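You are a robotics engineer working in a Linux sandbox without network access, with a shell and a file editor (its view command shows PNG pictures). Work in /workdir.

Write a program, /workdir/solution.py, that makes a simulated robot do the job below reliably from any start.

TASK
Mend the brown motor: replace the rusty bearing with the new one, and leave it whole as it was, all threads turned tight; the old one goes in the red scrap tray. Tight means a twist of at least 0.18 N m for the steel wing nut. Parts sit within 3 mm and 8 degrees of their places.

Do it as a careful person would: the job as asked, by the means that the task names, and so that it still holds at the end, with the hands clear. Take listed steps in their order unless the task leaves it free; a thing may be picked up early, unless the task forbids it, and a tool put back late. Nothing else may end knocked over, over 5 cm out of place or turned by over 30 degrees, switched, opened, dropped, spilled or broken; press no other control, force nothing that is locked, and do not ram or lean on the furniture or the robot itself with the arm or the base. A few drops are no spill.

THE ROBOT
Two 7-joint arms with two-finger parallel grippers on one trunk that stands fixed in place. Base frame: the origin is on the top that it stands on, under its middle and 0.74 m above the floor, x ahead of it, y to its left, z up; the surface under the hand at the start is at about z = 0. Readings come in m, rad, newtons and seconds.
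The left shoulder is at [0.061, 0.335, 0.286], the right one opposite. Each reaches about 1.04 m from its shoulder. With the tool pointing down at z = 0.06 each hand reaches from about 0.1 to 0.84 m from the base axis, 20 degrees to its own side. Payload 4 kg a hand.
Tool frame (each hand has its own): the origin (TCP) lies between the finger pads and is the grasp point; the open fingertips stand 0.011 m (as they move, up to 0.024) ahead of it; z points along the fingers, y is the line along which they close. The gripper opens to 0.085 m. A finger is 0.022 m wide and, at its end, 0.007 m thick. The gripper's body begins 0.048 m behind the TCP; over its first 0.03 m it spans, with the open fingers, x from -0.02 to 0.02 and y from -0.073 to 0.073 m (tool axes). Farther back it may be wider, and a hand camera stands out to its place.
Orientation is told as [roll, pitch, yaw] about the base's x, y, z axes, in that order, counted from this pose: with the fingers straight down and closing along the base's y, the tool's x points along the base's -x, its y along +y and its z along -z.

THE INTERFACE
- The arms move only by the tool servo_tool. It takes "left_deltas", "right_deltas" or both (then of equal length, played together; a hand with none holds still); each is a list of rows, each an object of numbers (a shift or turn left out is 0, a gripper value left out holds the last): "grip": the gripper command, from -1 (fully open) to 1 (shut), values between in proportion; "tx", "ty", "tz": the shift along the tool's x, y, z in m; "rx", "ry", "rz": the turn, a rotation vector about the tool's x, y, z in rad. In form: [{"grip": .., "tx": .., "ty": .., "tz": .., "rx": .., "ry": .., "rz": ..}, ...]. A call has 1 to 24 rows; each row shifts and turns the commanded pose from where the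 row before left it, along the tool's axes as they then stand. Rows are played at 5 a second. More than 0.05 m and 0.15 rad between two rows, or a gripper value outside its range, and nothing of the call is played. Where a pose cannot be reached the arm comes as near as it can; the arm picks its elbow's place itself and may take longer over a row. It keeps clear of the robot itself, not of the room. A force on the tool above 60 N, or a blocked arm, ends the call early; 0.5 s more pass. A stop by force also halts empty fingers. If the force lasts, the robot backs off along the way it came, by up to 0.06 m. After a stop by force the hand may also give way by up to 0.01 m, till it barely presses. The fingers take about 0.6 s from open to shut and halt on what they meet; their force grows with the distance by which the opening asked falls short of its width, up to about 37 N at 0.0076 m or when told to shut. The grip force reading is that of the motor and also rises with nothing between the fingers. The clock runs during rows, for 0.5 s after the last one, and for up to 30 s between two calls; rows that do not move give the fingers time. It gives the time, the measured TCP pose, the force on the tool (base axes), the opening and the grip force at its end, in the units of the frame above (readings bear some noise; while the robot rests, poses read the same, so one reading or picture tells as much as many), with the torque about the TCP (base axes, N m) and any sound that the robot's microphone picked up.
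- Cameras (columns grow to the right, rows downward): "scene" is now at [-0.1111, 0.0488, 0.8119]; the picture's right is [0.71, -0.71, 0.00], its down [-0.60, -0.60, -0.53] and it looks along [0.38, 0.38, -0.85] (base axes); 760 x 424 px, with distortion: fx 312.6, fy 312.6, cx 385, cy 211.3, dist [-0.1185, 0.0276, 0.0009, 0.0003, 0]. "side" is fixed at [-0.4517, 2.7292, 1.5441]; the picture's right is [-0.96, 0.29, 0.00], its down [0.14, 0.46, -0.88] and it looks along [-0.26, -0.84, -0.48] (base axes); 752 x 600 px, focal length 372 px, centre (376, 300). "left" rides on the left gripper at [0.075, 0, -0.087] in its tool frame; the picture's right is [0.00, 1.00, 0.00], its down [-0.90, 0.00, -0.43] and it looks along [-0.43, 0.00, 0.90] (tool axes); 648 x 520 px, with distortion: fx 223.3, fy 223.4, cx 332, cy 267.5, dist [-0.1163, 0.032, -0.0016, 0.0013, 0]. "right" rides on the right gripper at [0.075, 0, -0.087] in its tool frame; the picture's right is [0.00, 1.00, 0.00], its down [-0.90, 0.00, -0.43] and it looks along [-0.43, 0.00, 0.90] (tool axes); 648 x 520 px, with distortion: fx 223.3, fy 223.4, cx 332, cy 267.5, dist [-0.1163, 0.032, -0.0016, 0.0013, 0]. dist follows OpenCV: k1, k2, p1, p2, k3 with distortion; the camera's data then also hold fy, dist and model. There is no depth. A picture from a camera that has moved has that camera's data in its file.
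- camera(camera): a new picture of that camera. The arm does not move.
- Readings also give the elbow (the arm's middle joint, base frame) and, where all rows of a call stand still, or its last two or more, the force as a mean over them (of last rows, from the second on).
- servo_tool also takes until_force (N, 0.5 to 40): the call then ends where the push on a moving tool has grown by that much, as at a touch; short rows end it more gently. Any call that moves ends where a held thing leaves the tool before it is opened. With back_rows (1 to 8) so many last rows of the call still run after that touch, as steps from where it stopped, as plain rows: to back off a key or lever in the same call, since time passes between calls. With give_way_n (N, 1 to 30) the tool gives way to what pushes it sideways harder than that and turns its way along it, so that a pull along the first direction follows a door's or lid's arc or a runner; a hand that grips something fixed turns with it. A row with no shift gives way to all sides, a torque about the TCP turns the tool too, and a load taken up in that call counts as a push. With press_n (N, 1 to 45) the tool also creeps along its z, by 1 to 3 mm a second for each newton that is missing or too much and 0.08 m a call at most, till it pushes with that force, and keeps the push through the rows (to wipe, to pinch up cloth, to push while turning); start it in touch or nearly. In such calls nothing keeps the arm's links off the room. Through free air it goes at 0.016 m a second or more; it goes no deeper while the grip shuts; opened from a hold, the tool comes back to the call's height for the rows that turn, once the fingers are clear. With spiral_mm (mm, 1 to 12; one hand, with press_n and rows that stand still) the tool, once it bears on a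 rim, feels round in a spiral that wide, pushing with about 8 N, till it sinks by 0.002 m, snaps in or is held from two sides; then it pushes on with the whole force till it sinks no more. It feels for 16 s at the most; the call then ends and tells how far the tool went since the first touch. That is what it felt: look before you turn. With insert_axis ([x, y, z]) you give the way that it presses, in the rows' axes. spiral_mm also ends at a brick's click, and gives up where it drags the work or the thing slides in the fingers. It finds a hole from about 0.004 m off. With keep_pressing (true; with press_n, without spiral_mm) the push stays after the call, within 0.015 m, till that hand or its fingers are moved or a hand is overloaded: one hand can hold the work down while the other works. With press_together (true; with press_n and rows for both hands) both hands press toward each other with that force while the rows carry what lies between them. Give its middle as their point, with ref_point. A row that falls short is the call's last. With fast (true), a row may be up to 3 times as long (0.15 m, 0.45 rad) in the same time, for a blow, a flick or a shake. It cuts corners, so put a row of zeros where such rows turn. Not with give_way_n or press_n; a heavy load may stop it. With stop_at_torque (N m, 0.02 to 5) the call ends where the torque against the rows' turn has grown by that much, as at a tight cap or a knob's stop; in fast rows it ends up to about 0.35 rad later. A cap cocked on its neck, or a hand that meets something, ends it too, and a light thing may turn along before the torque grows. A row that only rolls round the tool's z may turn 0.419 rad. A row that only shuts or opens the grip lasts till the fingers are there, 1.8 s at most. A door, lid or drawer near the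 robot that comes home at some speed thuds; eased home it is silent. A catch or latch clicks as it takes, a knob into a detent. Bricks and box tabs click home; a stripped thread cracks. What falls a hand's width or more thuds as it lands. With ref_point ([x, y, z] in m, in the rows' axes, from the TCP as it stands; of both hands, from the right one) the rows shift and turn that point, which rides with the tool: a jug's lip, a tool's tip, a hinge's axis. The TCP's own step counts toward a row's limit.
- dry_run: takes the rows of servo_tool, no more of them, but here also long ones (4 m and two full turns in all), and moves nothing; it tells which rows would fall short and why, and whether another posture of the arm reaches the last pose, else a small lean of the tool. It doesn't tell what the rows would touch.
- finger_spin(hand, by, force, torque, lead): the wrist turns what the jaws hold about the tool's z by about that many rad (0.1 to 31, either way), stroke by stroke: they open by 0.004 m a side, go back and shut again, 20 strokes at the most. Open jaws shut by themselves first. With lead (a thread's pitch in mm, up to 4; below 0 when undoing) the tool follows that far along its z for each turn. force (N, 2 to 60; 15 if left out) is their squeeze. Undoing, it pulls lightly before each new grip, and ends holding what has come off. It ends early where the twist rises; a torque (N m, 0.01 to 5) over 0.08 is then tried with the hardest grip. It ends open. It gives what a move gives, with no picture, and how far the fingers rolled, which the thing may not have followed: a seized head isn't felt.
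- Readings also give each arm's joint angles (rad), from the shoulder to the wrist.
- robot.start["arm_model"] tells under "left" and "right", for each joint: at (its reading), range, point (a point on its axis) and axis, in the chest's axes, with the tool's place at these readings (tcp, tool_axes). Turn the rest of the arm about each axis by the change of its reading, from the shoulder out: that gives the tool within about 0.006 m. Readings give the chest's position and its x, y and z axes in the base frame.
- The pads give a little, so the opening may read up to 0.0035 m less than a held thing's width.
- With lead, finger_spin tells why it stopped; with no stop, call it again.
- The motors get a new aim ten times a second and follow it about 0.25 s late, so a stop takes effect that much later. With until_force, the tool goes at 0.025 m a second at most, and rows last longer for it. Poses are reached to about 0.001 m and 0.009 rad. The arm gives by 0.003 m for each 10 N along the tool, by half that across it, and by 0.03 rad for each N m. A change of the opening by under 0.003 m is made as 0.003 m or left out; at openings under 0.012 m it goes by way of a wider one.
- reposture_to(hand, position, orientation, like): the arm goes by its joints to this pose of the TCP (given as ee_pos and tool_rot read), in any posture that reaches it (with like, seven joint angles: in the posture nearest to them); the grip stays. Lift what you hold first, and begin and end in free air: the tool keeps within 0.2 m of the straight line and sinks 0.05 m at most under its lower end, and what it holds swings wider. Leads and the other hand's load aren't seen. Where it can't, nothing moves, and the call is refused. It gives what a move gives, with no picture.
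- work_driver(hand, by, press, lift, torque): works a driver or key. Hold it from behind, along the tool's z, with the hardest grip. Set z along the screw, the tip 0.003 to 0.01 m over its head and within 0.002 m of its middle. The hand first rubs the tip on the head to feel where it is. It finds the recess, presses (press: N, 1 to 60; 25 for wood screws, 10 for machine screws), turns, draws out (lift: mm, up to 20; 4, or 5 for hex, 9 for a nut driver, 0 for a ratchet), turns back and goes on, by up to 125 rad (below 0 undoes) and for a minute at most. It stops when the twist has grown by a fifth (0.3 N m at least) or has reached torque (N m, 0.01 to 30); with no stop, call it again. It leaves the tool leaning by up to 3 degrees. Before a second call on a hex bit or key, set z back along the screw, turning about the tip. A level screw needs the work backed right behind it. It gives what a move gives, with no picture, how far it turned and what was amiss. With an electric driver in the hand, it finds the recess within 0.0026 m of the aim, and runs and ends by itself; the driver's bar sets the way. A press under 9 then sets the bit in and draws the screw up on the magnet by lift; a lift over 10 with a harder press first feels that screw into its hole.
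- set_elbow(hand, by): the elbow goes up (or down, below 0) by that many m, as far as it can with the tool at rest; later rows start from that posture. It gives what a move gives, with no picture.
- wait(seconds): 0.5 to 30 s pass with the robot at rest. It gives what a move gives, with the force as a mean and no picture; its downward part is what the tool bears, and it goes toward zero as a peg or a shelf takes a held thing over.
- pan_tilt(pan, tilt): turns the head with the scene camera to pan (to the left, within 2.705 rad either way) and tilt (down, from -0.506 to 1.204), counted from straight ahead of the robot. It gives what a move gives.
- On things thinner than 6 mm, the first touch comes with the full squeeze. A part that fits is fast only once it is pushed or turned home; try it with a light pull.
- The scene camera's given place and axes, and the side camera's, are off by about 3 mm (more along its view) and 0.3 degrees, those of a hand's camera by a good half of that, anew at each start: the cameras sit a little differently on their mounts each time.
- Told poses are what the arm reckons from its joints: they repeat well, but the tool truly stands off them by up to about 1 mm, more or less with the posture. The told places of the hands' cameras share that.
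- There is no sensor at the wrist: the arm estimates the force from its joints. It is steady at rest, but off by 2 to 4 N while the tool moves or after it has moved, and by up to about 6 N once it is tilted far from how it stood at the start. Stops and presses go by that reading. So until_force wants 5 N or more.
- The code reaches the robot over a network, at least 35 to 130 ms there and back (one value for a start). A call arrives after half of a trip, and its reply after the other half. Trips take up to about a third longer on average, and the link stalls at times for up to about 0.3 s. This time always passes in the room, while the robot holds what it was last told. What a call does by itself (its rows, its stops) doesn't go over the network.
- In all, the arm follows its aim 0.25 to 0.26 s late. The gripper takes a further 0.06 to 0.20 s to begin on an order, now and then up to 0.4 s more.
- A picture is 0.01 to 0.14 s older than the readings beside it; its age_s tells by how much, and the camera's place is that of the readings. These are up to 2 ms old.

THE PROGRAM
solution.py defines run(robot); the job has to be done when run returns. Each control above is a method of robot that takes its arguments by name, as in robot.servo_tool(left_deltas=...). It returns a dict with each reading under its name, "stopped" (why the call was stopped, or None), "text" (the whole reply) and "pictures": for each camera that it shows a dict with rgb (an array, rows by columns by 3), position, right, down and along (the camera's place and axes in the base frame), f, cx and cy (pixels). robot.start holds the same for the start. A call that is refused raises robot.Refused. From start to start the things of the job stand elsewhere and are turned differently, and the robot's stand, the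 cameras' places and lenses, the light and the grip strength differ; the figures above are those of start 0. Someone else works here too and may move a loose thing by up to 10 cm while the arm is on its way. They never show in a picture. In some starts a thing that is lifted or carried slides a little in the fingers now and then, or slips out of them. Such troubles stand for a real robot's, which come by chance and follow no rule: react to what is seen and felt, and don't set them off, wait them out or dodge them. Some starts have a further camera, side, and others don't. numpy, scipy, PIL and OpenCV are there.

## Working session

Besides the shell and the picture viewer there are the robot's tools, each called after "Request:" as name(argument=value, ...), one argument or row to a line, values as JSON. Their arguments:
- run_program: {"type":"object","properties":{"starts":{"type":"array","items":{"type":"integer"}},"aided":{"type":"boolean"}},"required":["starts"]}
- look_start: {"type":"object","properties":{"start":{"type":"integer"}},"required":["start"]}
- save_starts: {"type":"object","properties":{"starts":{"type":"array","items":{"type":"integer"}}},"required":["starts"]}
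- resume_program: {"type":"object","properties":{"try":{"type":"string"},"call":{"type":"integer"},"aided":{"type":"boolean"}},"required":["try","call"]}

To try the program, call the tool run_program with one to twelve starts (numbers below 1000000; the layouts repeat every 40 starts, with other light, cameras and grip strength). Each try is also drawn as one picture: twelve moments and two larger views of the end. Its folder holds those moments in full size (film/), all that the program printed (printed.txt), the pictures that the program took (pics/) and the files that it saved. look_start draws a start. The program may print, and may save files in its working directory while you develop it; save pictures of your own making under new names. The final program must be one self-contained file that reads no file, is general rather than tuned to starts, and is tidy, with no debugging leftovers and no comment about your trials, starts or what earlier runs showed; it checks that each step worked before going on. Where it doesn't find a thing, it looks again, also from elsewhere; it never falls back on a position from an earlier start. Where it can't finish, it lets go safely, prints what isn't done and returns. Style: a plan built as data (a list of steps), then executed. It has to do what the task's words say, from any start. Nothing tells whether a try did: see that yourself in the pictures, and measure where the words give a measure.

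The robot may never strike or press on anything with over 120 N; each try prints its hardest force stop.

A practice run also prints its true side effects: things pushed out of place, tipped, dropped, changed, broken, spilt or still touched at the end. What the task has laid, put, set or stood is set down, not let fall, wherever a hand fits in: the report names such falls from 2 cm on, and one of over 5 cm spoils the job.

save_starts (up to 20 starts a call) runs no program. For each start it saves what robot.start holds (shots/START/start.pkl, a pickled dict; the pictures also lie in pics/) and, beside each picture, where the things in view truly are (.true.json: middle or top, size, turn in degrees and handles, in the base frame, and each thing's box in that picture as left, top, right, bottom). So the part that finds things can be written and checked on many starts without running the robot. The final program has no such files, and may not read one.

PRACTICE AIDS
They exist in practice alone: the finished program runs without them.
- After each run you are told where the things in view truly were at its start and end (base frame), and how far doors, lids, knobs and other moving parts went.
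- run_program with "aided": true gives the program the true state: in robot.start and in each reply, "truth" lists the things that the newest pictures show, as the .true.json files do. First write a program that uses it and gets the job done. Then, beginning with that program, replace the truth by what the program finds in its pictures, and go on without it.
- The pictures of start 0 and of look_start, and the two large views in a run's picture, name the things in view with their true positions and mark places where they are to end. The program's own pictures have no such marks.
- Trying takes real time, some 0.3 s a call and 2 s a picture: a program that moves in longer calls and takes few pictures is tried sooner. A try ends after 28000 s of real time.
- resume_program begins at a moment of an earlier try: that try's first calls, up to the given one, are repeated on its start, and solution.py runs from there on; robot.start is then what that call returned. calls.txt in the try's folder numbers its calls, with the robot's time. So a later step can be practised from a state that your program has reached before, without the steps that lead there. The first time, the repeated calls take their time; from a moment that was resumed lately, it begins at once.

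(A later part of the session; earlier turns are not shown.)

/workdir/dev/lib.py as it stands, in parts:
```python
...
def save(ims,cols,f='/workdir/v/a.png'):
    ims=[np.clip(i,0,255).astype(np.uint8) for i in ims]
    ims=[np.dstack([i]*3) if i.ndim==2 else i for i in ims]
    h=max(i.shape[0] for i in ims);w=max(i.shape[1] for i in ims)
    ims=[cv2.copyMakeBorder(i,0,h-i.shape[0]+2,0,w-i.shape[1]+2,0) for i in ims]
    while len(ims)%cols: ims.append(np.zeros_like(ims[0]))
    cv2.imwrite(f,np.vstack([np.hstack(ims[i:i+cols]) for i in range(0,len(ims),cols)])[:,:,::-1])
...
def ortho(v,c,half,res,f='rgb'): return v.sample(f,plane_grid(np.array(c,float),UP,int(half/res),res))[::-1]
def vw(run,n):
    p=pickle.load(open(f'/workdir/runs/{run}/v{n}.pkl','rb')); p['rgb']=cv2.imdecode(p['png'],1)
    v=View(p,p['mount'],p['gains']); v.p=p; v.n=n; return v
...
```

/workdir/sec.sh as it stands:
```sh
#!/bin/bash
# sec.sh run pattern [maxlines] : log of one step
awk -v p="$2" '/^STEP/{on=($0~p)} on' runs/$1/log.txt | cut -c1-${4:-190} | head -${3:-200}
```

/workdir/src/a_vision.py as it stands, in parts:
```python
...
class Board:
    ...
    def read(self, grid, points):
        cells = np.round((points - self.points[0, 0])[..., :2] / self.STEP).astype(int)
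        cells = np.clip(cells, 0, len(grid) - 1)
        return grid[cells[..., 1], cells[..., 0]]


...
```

Request:
run_program(
  starts=[36,37,38,39,35,32,28,15],
  aided=true,
)

```text
start 36: the program ran to its end; ended at 1294 s after 640 calls; force stops 0; side effects: none; picture: runs/024_start36/film.png
truly, at the start (base frame, m): new bearing middle [0.605, 0.476, 0.015], turned 86.0 degrees; motor top cover middle [0.52, 0.59, 0.072], turned -135.0 degrees; cream canopy middle [0.52, 0.59, 0.108], turned -135.0 degrees; steel wing nut middle [0.581, 0.529, 0.06], turned -135.0 degrees; steel wing nut middle [0.542, 0.674, 0.06], turned -135.0 degrees; steel wing nut middle [0.436, 0.568, 0.06], turned -135.0 degrees; red scrap tray top [0.262, 0.472, 0.013], turned 3.0 degrees; blue work t-shirt middle [0.293, 0.114, 0.044], its own corners (two of the hem, then the upper outer ends) [[0.222, 0.174, 0.003], [0.313, 0.119, 0.002], [0.148, 0.083, 0.012], [0.287, 0.204, 0.001]], the middle of its top edge [0.348, 0.014, 0.004], 12% lying open; ceiling fan motor middle [0.52, 0.59, 0.071], turned -135.0 degrees; bright starting coil middle [0.187, -0.074, 0.034], turned -45.0 degrees; dark running coil middle [0.138, -0.025, 0.034], turned -45.0 degrees; ceiling fan job board middle [0.53, 0.58, 0.016], turned -135.0 degrees; dark running coil middle [0.152, -0.11, 0.034], turned -45.0 degrees; bright starting coil middle [0.103, -0.06, 0.034], turned -45.0 degrees; bright starting coil middle [0.117, -0.145, 0.034], turned -45.0 degrees; red scrap tray middle [0.262, 0.472, 0.02], turned 3.0 degrees
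truly, at the end (base frame, m): new bearing middle [0.519, 0.591, 0.074], turned 87.0 degrees; motor top cover middle [0.519, 0.591, 0.072], turned -135.0 degrees; cream canopy middle [0.519, 0.591, 0.108], turned -137.0 degrees; steel wing nut middle [0.58, 0.529, 0.06], turned 120.0 degrees; steel wing nut middle [0.542, 0.674, 0.06], turned 124.0 degrees; steel wing nut middle [0.435, 0.569, 0.06], turned 115.0 degrees; rusty bearing middle [0.266, 0.477, 0.019], turned -111.0 degrees; red scrap tray top [0.262, 0.473, 0.013], turned 3.0 degrees; ceiling fan motor middle [0.519, 0.591, 0.071], turned -136.0 degrees; ceiling fan job board middle [0.53, 0.58, 0.016], turned -135.0 degrees; blue work t-shirt middle [0.293, 0.114, 0.044], its own corners (two of the hem, then the upper outer ends) [[0.222, 0.174, 0.003], [0.313, 0.119, 0.002], [0.148, 0.083, 0.012], [0.287, 0.204, 0.001]], the middle of its top edge [0.348, 0.014, 0.004], 12% lying open; bright starting coil middle [0.187, -0.074, 0.034], turned -45.0 degrees; dark running coil middle [0.138, -0.025, 0.034], turned -45.0 degrees; red scrap tray middle [0.262, 0.473, 0.02], turned 3.0 degrees; dark running coil middle [0.152, -0.11, 0.034], turned -45.0 degrees; ceiling fan leaflet middle [0.728, 0.348, 0.133], turned -138.0 degrees
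The motor is mended.

start 37: the program ran to its end; ended at 1246 s after 598 calls; force stops 0; side effects: none; picture: runs/024_start37/film.png
truly, at the start (base frame, m): new bearing middle [0.255, 0.542, 0.015], turned -162.0 degrees; motor top cover middle [0.484, 0.555, 0.072], turned -135.0 degrees; cream canopy middle [0.484, 0.555, 0.108], turned -135.0 degrees; steel wing nut middle [0.546, 0.494, 0.06], turned -135.0 degrees; steel wing nut middle [0.507, 0.639, 0.06], turned -135.0 degrees; steel wing nut middle [0.401, 0.533, 0.06], turned -135.0 degrees; red scrap tray top [0.226, 0.417, 0.013], turned -135.0 degrees; blue work t-shirt middle [0.258, 0.078, 0.044], its own corners (two of the hem, then the upper outer ends) [[0.186, 0.139, 0.003], [0.278, 0.084, 0.002], [0.113, 0.047, 0.012], [0.252, 0.168, 0.001]], the middle of its top edge [0.313, -0.021, 0.004], 12% lying open; ceiling fan motor middle [0.484, 0.555, 0.071], turned -135.0 degrees; bright starting coil middle [0.152, -0.11, 0.034], turned -45.0 degrees; ceiling fan job board middle [0.495, 0.544, 0.016], turned -135.0 degrees; dark running coil middle [0.103, -0.06, 0.034], turned -45.0 degrees; red scrap tray middle [0.226, 0.417, 0.02], turned -135.0 degrees; dark running coil middle [0.117, -0.145, 0.034], turned -45.0 degrees; ceiling fan leaflet middle [0.751, 0.346, 0.133], turned -137.0 degrees
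truly, at the end (base frame, m): motor top cover middle [0.483, 0.553, 0.072], turned -134.0 degrees; cream canopy middle [0.484, 0.553, 0.108], turned -137.0 degrees; steel wing nut middle [0.545, 0.492, 0.06], turned 130.0 degrees; steel wing nut middle [0.506, 0.637, 0.06], turned 130.0 degrees; steel wing nut middle [0.4, 0.531, 0.06], turned 141.0 degrees; rusty bearing middle [0.233, 0.418, 0.019], turned -117.0 degrees; red scrap tray top [0.226, 0.417, 0.013], turned -135.0 degrees; ceiling fan motor middle [0.484, 0.553, 0.071], turned -135.0 degrees; ceiling fan job board middle [0.495, 0.544, 0.016], turned -135.0 degrees; blue work t-shirt middle [0.258, 0.078, 0.044], its own corners (two of the hem, then the upper outer ends) [[0.186, 0.139, 0.003], [0.278, 0.084, 0.002], [0.113, 0.047, 0.012], [0.252, 0.168, 0.001]], the middle of its top edge [0.313, -0.021, 0.004], 12% lying open; red scrap tray middle [0.226, 0.417, 0.02], turned -135.0 degrees; bright starting coil middle [0.152, -0.11, 0.034], turned -45.0 degrees; dark running coil middle [0.103, -0.06, 0.034], turned -45.0 degrees; ceiling fan leaflet middle [0.751, 0.346, 0.133], turned -137.0 degrees; dark running coil middle [0.117, -0.145, 0.034], turned -45.0 degrees
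The motor is mended.

start 38: the program ran to its end; ended at 1373 s after 632 calls; force stops 0; side effects: none; picture: runs/024_start38/film.png
truly, at the start (base frame, m): new bearing middle [0.593, 0.472, 0.015], turned 58.0 degrees; motor top cover middle [0.52, 0.59, 0.072], turned -135.0 degrees; cream canopy middle [0.52, 0.59, 0.108], turned -135.0 degrees; steel wing nut middle [0.581, 0.529, 0.06], turned -135.0 degrees; steel wing nut middle [0.542, 0.674, 0.06], turned -135.0 degrees; steel wing nut middle [0.436, 0.568, 0.06], turned -135.0 degrees; red scrap tray top [0.262, 0.452, 0.013], turned -135.0 degrees; blue work t-shirt middle [0.293, 0.114, 0.044], its own corners (two of the hem, then the upper outer ends) [[0.222, 0.174, 0.003], [0.313, 0.119, 0.002], [0.148, 0.083, 0.012], [0.287, 0.204, 0.001]], the middle of its top edge [0.348, 0.014, 0.004], 12% lying open; ceiling fan motor middle [0.52, 0.59, 0.071], turned -135.0 degrees; bright starting coil middle [0.187, -0.074, 0.034], turned -45.0 degrees; red scrap tray middle [0.262, 0.452, 0.02], turned -135.0 degrees; dark running coil middle [0.138, -0.025, 0.034], turned -45.0 degrees; ceiling fan job board middle [0.53, 0.58, 0.016], turned -135.0 degrees; dark running coil middle [0.152, -0.11, 0.034], turned -45.0 degrees; bright starting coil middle [0.103, -0.06, 0.034], turned -45.0 degrees; bright starting coil middle [0.117, -0.145, 0.034], turned -45.0 degrees
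truly, at the end (base frame, m): new bearing middle [0.519, 0.591, 0.074], turned 47.0 degrees; motor top cover middle [0.519, 0.591, 0.072], turned -136.0 degrees; cream canopy middle [0.518, 0.591, 0.108], turned -138.0 degrees; steel wing nut middle [0.579, 0.528, 0.06], turned 120.0 degrees; steel wing nut middle [0.543, 0.674, 0.06], turned -64.0 degrees; steel wing nut middle [0.435, 0.57, 0.06], turned 132.0 degrees; rusty bearing middle [0.268, 0.456, 0.019], turned -114.0 degrees; red scrap tray top [0.262, 0.453, 0.013], turned -135.0 degrees; ceiling fan motor middle [0.519, 0.591, 0.071], turned -136.0 degrees; ceiling fan job board middle [0.53, 0.58, 0.016], turned -135.0 degrees; blue work t-shirt middle [0.293, 0.114, 0.044], its own corners (two of the hem, then the upper outer ends) [[0.222, 0.174, 0.003], [0.313, 0.119, 0.002], [0.148, 0.083, 0.012], [0.287, 0.204, 0.001]], the middle of its top edge [0.348, 0.014, 0.004], 12% lying open; bright starting coil middle [0.187, -0.074, 0.034], turned -45.0 degrees; red scrap tray middle [0.262, 0.453, 0.02], turned -135.0 degrees; dark running coil middle [0.138, -0.025, 0.034], turned -45.0 degrees; dark running coil middle [0.152, -0.11, 0.034], turned -45.0 degrees; ceiling fan leaflet middle [0.739, 0.325, 0.133], turned -137.0 degrees
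The motor is mended.

start 39: the program ran to its end; ended at 1224 s after 599 calls; force stops 0; side effects: none; picture: runs/024_start39/film.png
truly, at the start (base frame, m): new bearing middle [0.356, 0.453, 0.015], turned -41.0 degrees; motor top cover middle [0.484, 0.555, 0.072], turned -135.0 degrees; cream canopy middle [0.484, 0.555, 0.108], turned -135.0 degrees; steel wing nut middle [0.546, 0.494, 0.06], turned -135.0 degrees; steel wing nut middle [0.507, 0.639, 0.06], turned -135.0 degrees; steel wing nut middle [0.401, 0.533, 0.06], turned -135.0 degrees; red scrap tray top [0.25, 0.421, 0.013], turned 49.0 degrees; blue work t-shirt middle [0.258, 0.079, 0.044], its own corners (two of the hem, then the upper outer ends) [[0.186, 0.139, 0.003], [0.278, 0.084, 0.002], [0.113, 0.047, 0.012], [0.251, 0.169, 0.001]], the middle of its top edge [0.313, -0.021, 0.004], 12% lying open; bright starting coil middle [0.152, -0.11, 0.034], turned -45.0 degrees; ceiling fan motor middle [0.484, 0.555, 0.071], turned -135.0 degrees; dark running coil middle [0.103, -0.06, 0.034], turned -45.0 degrees; dark running coil middle [0.117, -0.145, 0.034], turned -45.0 degrees; ceiling fan job board middle [0.495, 0.544, 0.016], turned -135.0 degrees; red scrap tray middle [0.25, 0.421, 0.02], turned 49.0 degrees; bright starting coil middle [0.067, -0.095, 0.034], turned -45.0 degrees; bright starting coil middle [0.081, -0.18, 0.034], turned -45.0 degrees
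truly, at the end (base frame, m): motor top cover middle [0.482, 0.554, 0.072], turned -137.0 degrees; cream canopy middle [0.483, 0.554, 0.108], turned -138.0 degrees; steel wing nut middle [0.542, 0.491, 0.06], turned 106.0 degrees; steel wing nut middle [0.507, 0.637, 0.06], turned 99.0 degrees; steel wing nut middle [0.398, 0.534, 0.06], turned 113.0 degrees; rusty bearing middle [0.253, 0.424, 0.019], turned -121.0 degrees; red scrap tray top [0.25, 0.421, 0.013], turned 49.0 degrees; ceiling fan motor middle [0.482, 0.554, 0.071], turned -137.0 degrees; ceiling fan job board middle [0.495, 0.544, 0.016], turned -135.0 degrees; blue work t-shirt middle [0.258, 0.079, 0.044], its own corners (two of the hem, then the upper outer ends) [[0.186, 0.139, 0.003], [0.278, 0.084, 0.002], [0.113, 0.047, 0.012], [0.251, 0.169, 0.001]], the middle of its top edge [0.313, -0.021, 0.004], 12% lying open; red scrap tray middle [0.25, 0.421, 0.02], turned 49.0 degrees; bright starting coil middle [0.152, -0.11, 0.034], turned -45.0 degrees; dark running coil middle [0.103, -0.06, 0.034], turned -45.0 degrees; dark running coil middle [0.117, -0.145, 0.034], turned -45.0 degrees; ceiling fan leaflet middle [0.738, 0.327, 0.133], turned -131.0 degrees; bright starting coil middle [0.067, -0.095, 0.034], turned -45.0 degrees
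The motor is mended.

start 35: the program ran to its end; ended at 1297 s after 634 calls; force stops 0; side effects: none; picture: runs/024_start35/film.png
truly, at the start (base frame, m): new bearing middle [0.61, 0.455, 0.015], turned 79.0 degrees; motor top cover middle [0.484, 0.555, 0.072], turned -135.0 degrees; cream canopy middle [0.484, 0.555, 0.108], turned -135.0 degrees; steel wing nut middle [0.546, 0.494, 0.06], turned -135.0 degrees; steel wing nut middle [0.507, 0.639, 0.06], turned -135.0 degrees; steel wing nut middle [0.401, 0.533, 0.06], turned -135.0 degrees; red scrap tray top [0.234, 0.446, 0.013], turned 17.0 degrees; blue work t-shirt middle [0.258, 0.078, 0.044], its own corners (two of the hem, then the upper outer ends) [[0.186, 0.139, 0.003], [0.278, 0.084, 0.002], [0.113, 0.047, 0.012], [0.252, 0.168, 0.001]], the middle of its top edge [0.313, -0.021, 0.004], 12% lying open; bright starting coil middle [0.152, -0.11, 0.034], turned -45.0 degrees; ceiling fan motor middle [0.484, 0.555, 0.071], turned -135.0 degrees; dark running coil middle [0.103, -0.06, 0.034], turned -45.0 degrees; dark running coil middle [0.117, -0.145, 0.034], turned -45.0 degrees; ceiling fan job board middle [0.495, 0.544, 0.016], turned -135.0 degrees; bright starting coil middle [0.067, -0.095, 0.034], turned -45.0 degrees; red scrap tray middle [0.234, 0.446, 0.02], turned 17.0 degrees; bright starting coil middle [0.081, -0.18, 0.034], turned -45.0 degrees
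truly, at the end (base frame, m): new bearing middle [0.484, 0.555, 0.074], turned 79.0 degrees; motor top cover middle [0.485, 0.556, 0.072], turned -135.0 degrees; cream canopy middle [0.485, 0.555, 0.108], turned -136.0 degrees; steel wing nut middle [0.546, 0.494, 0.06], turned -49.0 degrees; steel wing nut middle [0.506, 0.638, 0.06], turned -64.0 degrees; steel wing nut middle [0.401, 0.532, 0.06], turned 118.0 degrees; rusty bearing middle [0.241, 0.454, 0.019], turned -108.0 degrees; red scrap tray top [0.234, 0.447, 0.013], turned 17.0 degrees; ceiling fan motor middle [0.484, 0.555, 0.071], turned -135.0 degrees; ceiling fan job board middle [0.495, 0.545, 0.016], turned -135.0 degrees; blue work t-shirt middle [0.258, 0.078, 0.044], its own corners (two of the hem, then the upper outer ends) [[0.186, 0.139, 0.003], [0.278, 0.084, 0.002], [0.113, 0.047, 0.012], [0.252, 0.168, 0.001]], the middle of its top edge [0.313, -0.021, 0.004], 12% lying open; red scrap tray middle [0.234, 0.447, 0.02], turned 17.0 degrees; bright starting coil middle [0.152, -0.11, 0.034], turned -45.0 degrees; ceiling fan leaflet middle [0.738, 0.359, 0.133], turned -130.0 degrees; dark running coil middle [0.103, -0.06, 0.034], turned -45.0 degrees; dark running coil middle [0.117, -0.145, 0.034], turned -45.0 degrees
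The motor is mended.

start 32: the program ran to its end; ended at 1321 s after 657 calls; force stops 0; side effects: none; picture: runs/024_start32/film.png
truly, at the start (base frame, m): new bearing middle [0.407, 0.675, 0.015], turned -179.0 degrees; motor top cover middle [0.484, 0.555, 0.072], turned -135.0 degrees; cream canopy middle [0.484, 0.555, 0.108], turned -135.0 degrees; steel wing nut middle [0.546, 0.494, 0.06], turned -135.0 degrees; steel wing nut middle [0.507, 0.639, 0.06], turned -135.0 degrees; steel wing nut middle [0.401, 0.533, 0.06], turned -135.0 degrees; red scrap tray top [0.226, 0.417, 0.013], turned -135.0 degrees; blue work t-shirt middle [0.258, 0.078, 0.044], its own corners (two of the hem, then the upper outer ends) [[0.186, 0.139, 0.003], [0.278, 0.084, 0.002], [0.113, 0.047, 0.012], [0.252, 0.168, 0.001]], the middle of its top edge [0.313, -0.021, 0.004], 12% lying open; ceiling fan motor middle [0.484, 0.555, 0.071], turned -135.0 degrees; ceiling fan job board middle [0.495, 0.544, 0.016], turned -135.0 degrees; bright starting coil middle [0.152, -0.11, 0.034], turned -45.0 degrees; red scrap tray middle [0.226, 0.417, 0.02], turned -135.0 degrees; dark running coil middle [0.103, -0.06, 0.034], turned -45.0 degrees; dark running coil middle [0.117, -0.145, 0.034], turned -45.0 degrees; bright starting coil middle [0.067, -0.095, 0.034], turned -45.0 degrees
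truly, at the end (base frame, m): motor top cover middle [0.484, 0.554, 0.072], turned -136.0 degrees; cream canopy middle [0.483, 0.554, 0.108], turned -138.0 degrees; steel wing nut middle [0.544, 0.492, 0.06], turned 119.0 degrees; steel wing nut middle [0.507, 0.637, 0.06], turned 116.0 degrees; steel wing nut middle [0.399, 0.532, 0.06], turned 138.0 degrees; rusty bearing middle [0.231, 0.42, 0.019], turned -116.0 degrees; red scrap tray top [0.226, 0.417, 0.013], turned -135.0 degrees; ceiling fan motor middle [0.483, 0.554, 0.071], turned -136.0 degrees; ceiling fan job board middle [0.495, 0.544, 0.016], turned -135.0 degrees; blue work t-shirt middle [0.258, 0.078, 0.044], its own corners (two of the hem, then the upper outer ends) [[0.186, 0.139, 0.003], [0.278, 0.084, 0.002], [0.113, 0.047, 0.012], [0.252, 0.168, 0.001]], the middle of its top edge [0.313, -0.021, 0.004], 12% lying open; red scrap tray middle [0.226, 0.417, 0.02], turned -135.0 degrees; bright starting coil middle [0.152, -0.11, 0.034], turned -45.0 degrees; ceiling fan leaflet middle [0.724, 0.302, 0.133], turned -126.0 degrees; dark running coil middle [0.103, -0.06, 0.034], turned -45.0 degrees; dark running coil middle [0.117, -0.145, 0.034], turned -45.0 degrees; bright starting coil middle [0.067, -0.095, 0.034], turned -45.0 degrees
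lay the rusty bearing in the red tray: stopped in row 4 (left hand): the held thing left the tool; the command
freeing the hand: the rusty bearing slipped out
The motor is mended.

start 28: the program ran to its end; ended at 951 s after 539 calls; force stops 0; side effects: none; picture: runs/024_start28/film.png
truly, at the start (base frame, m): new bearing middle [0.322, 0.632, 0.01], turned 155.0 degrees; motor top cover middle [0.484, 0.555, 0.072], turned -135.0 degrees; cream canopy middle [0.484, 0.555, 0.108], turned -135.0 degrees; steel wing nut middle [0.546, 0.494, 0.06], turned -135.0 degrees; steel wing nut middle [0.507, 0.639, 0.06], turned -135.0 degrees; steel wing nut middle [0.401, 0.533, 0.06], turned -135.0 degrees; red scrap tray top [0.226, 0.417, 0.013], turned -135.0 degrees; blue work t-shirt middle [0.258, 0.079, 0.044], its own corners (two of the hem, then the upper outer ends) [[0.186, 0.139, 0.003], [0.278, 0.084, 0.002], [0.113, 0.047, 0.012], [0.251, 0.169, 0.001]], the middle of its top edge [0.313, -0.021, 0.004], 12% lying open; ceiling fan motor middle [0.484, 0.555, 0.071], turned -135.0 degrees; ceiling fan job board middle [0.495, 0.544, 0.016], turned -135.0 degrees; bright starting coil middle [0.152, -0.11, 0.034], turned -45.0 degrees; dark running coil middle [0.103, -0.06, 0.034], turned -45.0 degrees; red scrap tray middle [0.226, 0.417, 0.02], turned -135.0 degrees; dark running coil middle [0.117, -0.145, 0.034], turned -45.0 degrees; bright starting coil middle [0.067, -0.095, 0.034], turned -45.0 degrees; ceiling fan leaflet middle [0.721, 0.354, 0.133], turned -136.0 degrees
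truly, at the end (base frame, m): new bearing middle [0.484, 0.553, 0.074], turned 155.0 degrees; motor top cover middle [0.483, 0.553, 0.072], turned -134.0 degrees; cream canopy middle [0.583, 0.718, 0.021], turned -136.0 degrees; steel wing nut middle [0.634, 0.564, 0.018], turned 163.0 degrees; steel wing nut middle [0.549, 0.667, 0.015], turned -127.0 degrees; steel wing nut middle [0.358, 0.479, 0.018], turned 161.0 degrees; rusty bearing middle [0.228, 0.417, 0.019], turned -115.0 degrees; red scrap tray top [0.226, 0.417, 0.013], turned -135.0 degrees; ceiling fan motor middle [0.484, 0.553, 0.071], turned -134.0 degrees; ceiling fan job board middle [0.495, 0.544, 0.016], turned -135.0 degrees; blue work t-shirt middle [0.258, 0.079, 0.044], its own corners (two of the hem, then the upper outer ends) [[0.186, 0.139, 0.003], [0.278, 0.084, 0.002], [0.113, 0.047, 0.012], [0.251, 0.169, 0.001]], the middle of its top edge [0.313, -0.021, 0.004], 12% lying open; ceiling fan leaflet middle [0.721, 0.354, 0.133], turned -136.0 degrees; bright starting coil middle [0.152, -0.11, 0.034], turned -45.0 degrees; dark running coil middle [0.103, -0.06, 0.034], turned -45.0 degrees; dark running coil middle [0.117, -0.145, 0.034], turned -45.0 degrees; bright starting coil middle [0.067, -0.095, 0.034], turned -45.0 degrees
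set the first wing nut on its stud: stopped in row 6 (left hand): the held thing left the tool; the commanded 
freeing the hand: the first wing nut slipped out
set the first wing nut on its stud: the fingers missed the first wing nut
set the first wing nut on its stud: the fingers missed the first wing nut
set the first wing nut on its stud: the fingers missed the first wing nut
set the first wing nut on its stud: the fingers missed the first wing nut
Not done: set the first wing nut on its stud; turn the first wing nut tight; set the second wing nut on its st

start 15: the program ran to its end; ended at 1413 s after 713 calls; force stops 1, the hardest at 60 N; side effects: none; picture: runs/024_start15/film.png
truly, at the start (base frame, m): new bearing middle [0.554, 0.414, 0.015], turned 85.0 degrees; motor top cover middle [0.449, 0.52, 0.072], turned -135.0 degrees; cream canopy middle [0.449, 0.52, 0.108], turned -135.0 degrees; steel wing nut middle [0.51, 0.458, 0.06], turned -135.0 degrees; steel wing nut middle [0.472, 0.603, 0.06], turned -135.0 degrees; steel wing nut middle [0.366, 0.497, 0.06], turned -135.0 degrees; red scrap tray top [0.29, 0.366, 0.013], turned -133.0 degrees; blue work t-shirt middle [0.222, 0.043, 0.044], its own corners (two of the hem, then the upper outer ends) [[0.151, 0.104, 0.003], [0.243, 0.049, 0.002], [0.077, 0.012, 0.012], [0.216, 0.133, 0.001]], the middle of its top edge [0.277, -0.056, 0.004], 12% lying open; ceiling fan motor middle [0.449, 0.52, 0.071], turned -135.0 degrees; ceiling fan job board middle [0.46, 0.509, 0.016], turned -135.0 degrees; bright starting coil middle [0.117, -0.145, 0.034], turned -45.0 degrees; red scrap tray middle [0.29, 0.366, 0.02], turned -133.0 degrees; dark running coil middle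 [0.081, -0.18, 0.034], turned -45.0 degrees; ceiling fan leaflet middle [0.681, 0.281, 0.133], turned -140.0 degrees
truly, at the end (base frame, m): motor top cover middle [0.447, 0.52, 0.072], turned -135.0 degrees; cream canopy middle [0.447, 0.519, 0.108], turned -135.0 degrees; steel wing nut middle [0.509, 0.459, 0.06], turned 108.0 degrees; steel wing nut middle [0.469, 0.604, 0.06], turned 119.0 degrees; steel wing nut middle [0.364, 0.497, 0.06], turned 136.0 degrees; rusty bearing middle [0.297, 0.366, 0.019], turned -119.0 degrees; red scrap tray top [0.29, 0.367, 0.013], turned -133.0 degrees; ceiling fan motor middle [0.448, 0.52, 0.071], turned -134.0 degrees; ceiling fan job board middle [0.46, 0.51, 0.016], turned -135.0 degrees; blue work t-shirt middle [0.222, 0.043, 0.044], its own corners (two of the hem, then the upper outer ends) [[0.151, 0.104, 0.003], [0.243, 0.049, 0.002], [0.077, 0.012, 0.012], [0.216, 0.133, 0.001]], the middle of its top edge [0.277, -0.056, 0.004], 12% lying open; red scrap tray middle [0.29, 0.367, 0.02], turned -133.0 degrees; ceiling fan leaflet middle [0.681, 0.281, 0.133], turned -140.0 degrees; bright starting coil middle [0.117, -0.145, 0.034], turned -45.0 degrees; dark running coil middle [0.081, -0.18, 0.034], turned -45.0 degrees
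fit the new bearing: the fingers missed the new bearing
The motor is mended.
```

```bash
cd /workdir; ./sec.sh 024_start28 'set the first' 2000 170 | grep -v -E 'best_match|PIC' | head -90
```

```text
STEP set the first wing nut on its stud at call 394 cpu 82
  #395 758s 5r  [408.2 547.7 174.6] r2,2,-3.070 F0,1,-0 M0.12 o70.0 J-0.8,0.4,-0.3,0.4  
 =fit_edges (v60) . P([483.4 552.2 48.0] t0.0@0 s0.76 h0) 2 -> P([483.3 552.4 48.0] t0.0@0 s1.00 h0)
 =threefold_angle v60 . [483.3 552.4 59.0] -> (1.3170 0.9293)
  #398 762s 6r  [429.6 630.1 174.5] r2,2,-3.070 F-0,1,-1 M0.03 o70.0 J-0.9,0.5,-0.3,0.5  
 =fit_shape v61 . [505.0 636.1 51.0] 0.0060 -> P([505.3 633.9 51.0] t0.0@0 s0.16 h86)
 >locate first wing nut
  #401 765s 7r  [556.9 631.1 174.9] r2,2,-3.070 F-1,1,-0 M0.10 o70.0 J-0.7,0.8,-0.2,0.4  
 =fit_shape v62 . [631.3 636.4 9.0] 0.0080 -> P([631.0 636.4 9.0] t0.0@72 s0.65 h72)
 =fit_shape v62 . [590.3 743.4 9.0] 0.0080 -> P([587.9 745.1 9.0] t0.0@0 s0.39 h67)
 =fit_shape v62 . [576.3 747.4 9.0] 0.0080 -> P([586.1 745.7 9.0] t0.0@71 s0.38 h71)
 =fit_shape v62 . [749.3 522.4 9.0] 0.0080 -> P([751.3 524.1 18.8] t62.0@-6 s0.37 h-6)
 =fit_shape v62 . [554.3 718.4 9.0] 0.0080 -> P([554.1 718.7 9.0] t0.0@0 s0.33 h11)
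 =fit_shape v62 . [631.0 636.4 9.0] 0.0200 -> P([630.8 636.4 9.0] t0.0@72 s0.65 h72)
 =grip_yaw first wing nut P([630.8 636.4 9.0] t0.0@72 s0.65 h72) -> -3.4534
 =hemmed_in first wing nut P([630.8 636.4 9.0] t0.0@72 s0.65 h72) -> False
 =grip_yaw first wing nut P([630.8 636.4 9.0] t0.0@72 s0.65 h72) -> -3.4534
 >close_on first wing nut P([630.8 636.4 9.0] t0.0@72 s0.65 h72) -3.4534
  #404 769s 1r  [556.8 631.1 174.8] r2,2,-3.070 F-1,1,-0 M0.08 o24.0 J-0.7,0.8,-0.2,0.4  
  #405 771s 8r  [631.3 635.9 59.0] r2,3,2.826 F-1,1,1 M-0.05 o24.0 J-0.6,1.1,-0.3,0.7  
 >settle [630.8 636.4 58.5] .
  #406 773s 7r until_=8 [631.2 635.6 33.4] r2,3,2.826 F-0,-0,-2 M0.08 o24.0 J-0.6,1.1,-0.3,0.7  
 >settle [630.8 636.4 33.5] .
  #407 774s 2r  [631.3 635.6 33.8] r2,3,2.826 F-0,-0,-2 M0.07 o24.0 J-0.6,1.1,-0.3,0.7  
  #408 775s 2r  [630.7 636.4 33.8] r2,3,2.826 F-0,-1,-2 M0.12 o24.0 J-0.6,1.1,-0.3,0.7  
  #409 776s 1r  [630.7 636.3 33.8] r2,3,2.826 F-0,-1,-2 M0.11 o12.8 J-0.6,1.1,-0.3,0.7  
  #410 777s 2r  [630.7 636.6 40.0] r2,3,2.826 F0,1,-1 M0.05 o12.8 J-0.6,1.1,-0.3,0.7  
 =comes_free 0.0060 -> True
  #411 779s 3r  [630.6 636.6 67.6] r2,3,2.828 F1,0,-0 M-0.09 o12.8 J-0.6,1.0,-0.3,0.7  
  #412 780s 11r  [549.4 636.8 101.8] r0,5,2.826 F1,0,-2 M-0.02 o0.0 J-0.7,0.8,-0.3,0.7 stopped in row 6 (left hand): the held thing left the tool; the commanded pose is n
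!! set the first wing nut on its stud: stopped in row 6 (left hand): the held thing left the tool; the commanded pose is now the measured one
 >recover 
  #414 783s 0r second=1.5 [549.3 636.9 101.7] r2,3,2.826 F0,0,-2 M-0.08 o0.0 J-0.7,0.8,-0.3,0.7  
!! freeing the hand: the first wing nut slipped out
 >recover 
  #416 785s 1r  [549.3 636.9 101.7] r2,3,2.826 F0,0,-2 M-0.11 o12.0 J-0.7,0.8,-0.3,0.7  
  #417 787s 4r  [549.3 637.1 151.6] r2,3,2.826 F1,1,-2 M-0.08 o12.0 J-0.7,0.8,-0.3,0.7  
  #418 788s 2r  [549.6 637.1 175.1] r2,3,2.826 F0,1,-1 M-0.01 o12.0 J-0.7,0.8,-0.3,0.7  
  #419 790s 10r  [407.7 547.2 174.6] r2,3,-3.072 F1,1,0 M0.02 o12.0 J-0.8,0.4,-0.3,0.4  
 =fit_edges (v63) . P([483.3 552.4 48.0] t0.0@0 s0.76 h0) 2 -> P([483.4 552.6 48.0] t0.0@0 s0.99 h0)
 =threefold_angle v63 . [483.4 552.6 59.0] -> (1.3170 0.9341)
  #422 794s 6r  [429.8 631.3 174.3] r2,3,-3.072 F-1,0,-2 M0.09 o12.0 J-0.9,0.5,-0.3,0.5  
 =fit_shape v64 . [505.1 636.3 57.0] 0.0060 -> P([504.8 633.9 57.0] t0.0@0 s0.14 h94)
 >locate first wing nut
  #425 797s 7r  [536.2 710.1 175.0] r2,3,-3.072 F1,0,-0 M0.08 o12.0 J-0.8,0.8,-0.2,0.5  
 =fit_shape v65 . [579.5 683.0 9.0] 0.0080 -> P([578.8 686.6 18.8] t62.0@-87 s0.60 h273)
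 =fit_shape v65 . [503.5 639.0 51.0] 0.0080 -> P([502.2 637.3 51.0] t0.0@0 s0.33 h127)
 =fit_shape v65 . [721.5 815.0 9.0] 0.0080 -> P([716.4 816.0 18.8] t62.0@6 s0.28 h6)
 =fit_shape v65 . [711.5 826.0 9.0] 0.0080 -> P([715.5 817.7 18.8] t62.0@6 s0.27 h6)
 =fit_shape v65 . [555.5 710.0 9.0] 0.0080 -> P([558.9 704.4 9.0] t0.0@0 s0.33 h29)
  #428 801s 5r  [503.8 675.5 174.9] r2,3,-3.072 F0,1,-1 M0.02 o12.0 J-0.8,0.7,-0.2,0.5  
 =fit_shape v66 . [579.1 680.8 9.0] 0.0200 -> P([578.4 686.2 18.8] t62.0@-84 s0.66 h276)
 >stand_up first wing nut P([578.4 686.2 18.8] t62.0@-84 s0.66 h276)
  #431 DRY 'every row is in reach'
 >pinch first wing nut P([578.4 686.2 18.8] t62.0@-84 s0.66 h276) -4.6124
  #432 804s 1r  [503.9 675.5 174.9] r2,3,-3.072 F0,1,-1 M0.02 o42.8 J-0.8,0.7,-0.2,0.5  
  #433 806s 5r  [503.8 676.3 174.8] r-4,4,1.669 F0,0,-1 M-0.06 o42.8 J-1.2,1.1,-1.4,1.5  
  #434 808s 6r  [580.4 673.5 92.0] r-1,2,1.670 F-0,1,1 M0.17 o42.8 J-1.0,1.2,-1.3,1.5  
 >settle [579.6 673.9 91.8] .
  #435 808s 2r  [579.8 674.6 92.1] r-1,2,1.670 F-0,1,0 M0.17 o42.8 J-1.0,1.2,-1.3,1.5  
  #436 812s 14r until_=8 [579.9 673.7 32.2] r-1,2,1.670 F0,1,-0 M0.20 o42.8 J-1.0,1.3,-1.2,1.5  
  #437 813s 2r until_=7 [580.0 673.7 32.4] r-1,2,1.670 F0,1,-0 M0.19 o42.8 J-1.0,1.3,-1.2,1.5  
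  #438 814s 1r  [580.0 673.8 32.7] r-1,2,1.670 F0,1,-0 M0.07 o28.8 J-1.0,1.3,-1.2,1.5  
 >lay_down [553.7 665.0 9.0] -3.6700
  #439 815s 4r  [580.2 673.8 77.1] r-1,2,1.670 F0,1,-2 M-0.08 o28.8 J-1.0,1.3,-1.2,1.5  
  #440 817s 4r  [579.6 673.3 78.1] r0,7,2.616 F1,1,-1 M0.05 o28.8 J-0.8,1.0,-0.6,0.8   T:stenut[575.0 676.0 60.0]t117y-125 rel[-4.6 2.7 -18.1]
  #441 819s 6r  [553.6 665.0 50.2] r0,7,2.614 F1,1,-2 M0.07 o28.8 J-0.9,1.0,-0.6,0.8  
  #442 821s 12r until_=6 [553.7 664.0 32.7] r2,7,2.614 F1,2,0 M-0.04 o28.8 J-0.9,1.0,-0.6,0.7 TOUCH 
  #443 822s 1r  [554.1 665.0 34.0] r2,7,2.614 F1,3,1 M-0.09 o39.2 J-0.9,1.0,-0.6,0.8  
  #444 823s 3r  [553.7 664.6 63.4] r2,7,2.614 F-0,0,-2 M0.02 o39.6 J-0.9,1.0,-0.6,0.8  
 >locate first wing nut
  #445 824s 1r  [553.6 664.6 99.9] r2,7,2.614 F-1,1,-1 M-0.06 o39.6 J-0.9,1.0,-0.6,0.8  
  #446 825s 3r  [554.3 665.0 100.6] r5,7,-3.073 F-0,0,-2 M0.06 o39.6 J-0.7,0.9,-0.2,0.4  
  #447 827s 6r  [478.0 659.5 174.7] r5,6,-3.073 F1,-0,-2 M0.02 o39.6 J-0.8,0.6,-0.2,0.5  
 =fit_shape v67 . [546.4 668.6 9.0] 0.0080 -> P([542.1 671.4 18.8] t62.0@-36 s0.72 h324)
 =fit_shape v67 . [600.4 737.6 9.0] 0.0080 -> P([601.8 737.8 9.0] t0.0@0 s0.38 h45)
 =fit_shape v67 . [587.4 744.6 9.0] 0.0080 -> P([593.3 743.6 9.0] t0.0@66 s0.38 h66)
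 =fit_shape v67 . [609.4 721.6 9.0] 0.0080 -> P([608.4 716.2 9.0] t0.0@0 s0.38 h171)
 =fit_shape v67 . [542.4 654.6 9.0] 0.0080 -> P([543.8 663.2 9.0] t0.0@0 s0.48 h12)
 =fit_shape v67 . [546.8 668.0 9.0] 0.0200 -> P([542.0 671.3 18.8] t62.0@-36 s0.72 h324)
 >stand_up first wing nut P([542.0 671.3 18.8] t62.0@-36 s0.72 h324)
  #450 DRY 'every row is in reach'
 >pinch first wing nut P([542.0 671.3 18.8] t62.0@-36 s0.72 h324) -3.7652 0.6100
  #451 831s 1r  [478.1 659.5 174.6] r5,6,-3.073 F1,-1,-2 M0.02 o43.6 J-0.8,0.6,-0.2,0.5  
  #452 832s 3r  [477.6 660.0 174.4] r-2,5,2.519 F0,2,-1 M0.17 o43.6 J-1.0,0.7,-0.7,0.9  
  #453 835s 11r  [585.7 640.6 83.2] r-2,-606,2.521 F1,-0,-1 M0.06 o43.6 J-0.4,1.3,-0.3,0.8  
 >settle [584.5 640.6 83.1] .
  #454 836s 2r  [584.5 640.1 83.2] r-2,-606,2.521 F2,-0,-1 M0.07 o43.6 J-0.4,1.3,-0.3,0.8  
  #455 839s 14r until_=8 [566.5 654.6 50.1] r-2,-606,2.521 F0,2,-2 M-0.04 o43.2 J-0.4,1.3,-0.3,0.7 TOUCH 
  #456 841s 1r  [566.9 653.3 50.3] r-4,-606,2.519 F-0,0,-1 M0.10 o0.0 J-0.4,1.3,-0.3,0.7  
```

```bash
cd /workdir && grep -n -B14 -A10 'passed its limit' runs/024_start15/log.txt | cut -c1-200 | head -50
```

```text
191-  #146 316s 15r  [365.6 494.3 80.7] r-6,-2,-3.088 F0,2,-0 M0.04 o12.9 J-1.0,0.6,-0.7,-0.2  
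192-  #147 319s 8r  [365.7 494.2 81.0] r4,3,0.057 F-3,-1,0 M-0.06 o12.9 J0.3,0.8,1.2,-1.7  
193-  #148 320s 2r  [365.7 494.2 81.1] r2,3,0.054 F-0,0,-11 M-0.04 o12.9 J0.3,0.8,1.2,-1.7  
194-  #149 320s 1r  [365.8 494.2 81.0] r2,3,0.054 F-2,-0,-2 M-0.04 o12.9 J0.3,0.8,1.2,-1.7  
195- =comes_free 0.0040 -> False
196-  #150 326s 15r  [365.9 494.4 80.4] r-3,4,-3.086 F0,-0,-1 M0.03 o12.9 J-1.2,0.7,-0.9,-0.4  
197-  #151 328s 8r  [365.9 493.9 82.2] r5,2,0.054 F-4,-1,-1 M-0.15 o12.9 J0.3,0.8,1.3,-1.7  
198-  #152 329s 2r  [366.0 493.8 85.3] r5,0,0.049 F-2,-1,-2 M-0.07 o12.9 J0.3,0.8,1.3,-1.7  
199- =comes_free 0.0040 -> True
200- =free_spot second wing nut (([636.6 638.6 9.0] 0.0960)) -> [358.6 254.6 9.0]
201- >lay_down [358.6 254.6 9.0] -3.3010
202-  #153 331s 2r  [365.3 494.3 101.9] r5,0,0.047 F0,-0,-2 M0.00 o12.9 J0.4,0.8,1.3,-1.7  
203-  #154 334s 10r  [366.3 493.8 101.2] r-4,0,2.990 F-1,0,-0 M-0.01 o12.9 J-1.3,0.8,-1.2,-0.3  
204-  #155 338s 16r  [358.0 253.8 52.5] r2,0,2.981 F0,-1,-1 M0.03 o12.9 J-0.4,0.8,-1.0,-1.2  
205:  #156 341s 12r until_=6 [357.8 253.1 33.1] r2,0,2.981 F0,0,1 M-0.03 o12.9 J-0.4,0.8,-0.9,-1.2 stopped in row 10 (left hand): the force on the tool passed its limit at 60 N (the reading 
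206-  #157 342s 1r  [357.7 253.2 33.1] r2,-2,2.981 F-0,0,0 M-0.07 o23.5 J-0.4,0.8,-0.9,-1.2  
207-  #158 342s 2r  [358.3 253.5 63.7] r2,0,2.981 F2,-0,-2 M-0.08 o23.5 J-0.5,0.7,-1.0,-1.1  
208-STEP take the third wing nut off at call 158 cpu 17
209-  #159 343s 1r  [358.3 253.4 66.3] r2,0,2.979 F0,1,-3 M-0.04 o23.5 J-0.5,0.7,-1.0,-1.1  
210-  #160 346s 11r  [374.6 532.7 175.3] r2,-2,2.981 F0,-0,0 M-0.15 o23.5 J-1.4,0.7,-1.4,-0.1  
211-  #162 PIC v18
212- =best_match (v18) . 0.0171 [448.0 520.8 48.0] 0.0200 0.0010 -> P([449.0 519.8 48.0] t0.0@0 s0.72 h0)
213- =fit_edges (v18) . P([449.0 519.8 48.0] t0.0@0 s0.72 h0) 2 -> P([448.5 520.2 48.0] t0.0@0 s0.98 h0)
214- =threefold_angle v18 . [448.5 520.2 59.0] -> (1.3535 0.9221)
215-  #163 349s 6r  [439.1 473.2 175.5] r2,-2,2.981 F1,-0,-1 M0.02 o23.5 J-1.1,0.8,-1.3,-0.2  
```

```bash
cd /workdir && ./sec.sh 024_start28 'set the first' 2000 170 | grep -E 'until_=8|>pinch|^!!|T:' | tail -14; ls runs/024_start28/film
```

```text
  #440 817s 4r  [579.6 673.3 78.1] r0,7,2.616 F1,1,-1 M0.05 o28.8 J-0.8,1.0,-0.6,0.8   T:stenut[575.0 676.0 60.0]t117y-125 rel[-4.6 2.7 -18.1]
 >pinch first wing nut P([542.0 671.3 18.8] t62.0@-36 s0.72 h324) -3.7652 0.6100
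  #455 839s 14r until_=8 [566.5 654.6 50.1] r-2,-606,2.521 F0,2,-2 M-0.04 o43.2 J-0.4,1.3,-0.3,0.7 TOUCH 
!! set the first wing nut on its stud: the fingers missed the first wing nut
 >pinch first wing nut P([541.8 670.8 18.8] t62.0@-34 s0.72 h326) -3.7402 0.6100
  #480 874s 14r until_=8 [559.8 660.2 41.2] r-2,-604,2.545 F1,2,-0 M0.15 o43.2 J-0.4,1.3,-0.3,0.7 TOUCH 
!! set the first wing nut on its stud: the fingers missed the first wing nut
 >pinch first wing nut P([542.5 671.1 18.8] t62.0@-39 s0.71 h321) -3.8152 0.6100
  #506 908s 14r until_=8 [571.3 649.8 61.9] r2,-609,2.464 F2,3,-2 M-0.06 o42.4 J-0.3,1.2,0.1,0.9 TOUCH 
!! set the first wing nut on its stud: the fingers missed the first wing nut
 >pinch first wing nut P([542.5 671.3 18.8] t62.0@-39 s0.69 h321) -3.8152 0.6100
  #531 941s 14r until_=8 [573.1 648.8 62.1] r5,-611,2.468 F0,2,-2 M-0.06 o43.2 J-0.3,1.2,0.1,0.9 TOUCH 
!! set the first wing nut on its stud: the fingers missed the first wing nut
!! Not done: set the first wing nut on its stud; turn the first wing nut tight; set the second wing nut on its stud; turn the second wing nut tight; set the third wing nu
00_0s.png
01_34s.png
02_69s.png
03_106s.png
04_153s.png
05_221s.png
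06_312s.png
07_436s.png
08_602s.png
09_705s.png
10_823s.png
11_951s.png
```

```bash
cd /workdir && cat > /tmp/a.py <<'E'
exec(open('/workdir/dev/lib.py').read())
v=vw('024_start28',67)
save([v.rgb, ortho(v,[0.55,0.665,0.009],0.13,0.0005)],2)
E
python3 /tmp/a.py
```

```text
(no output)
```

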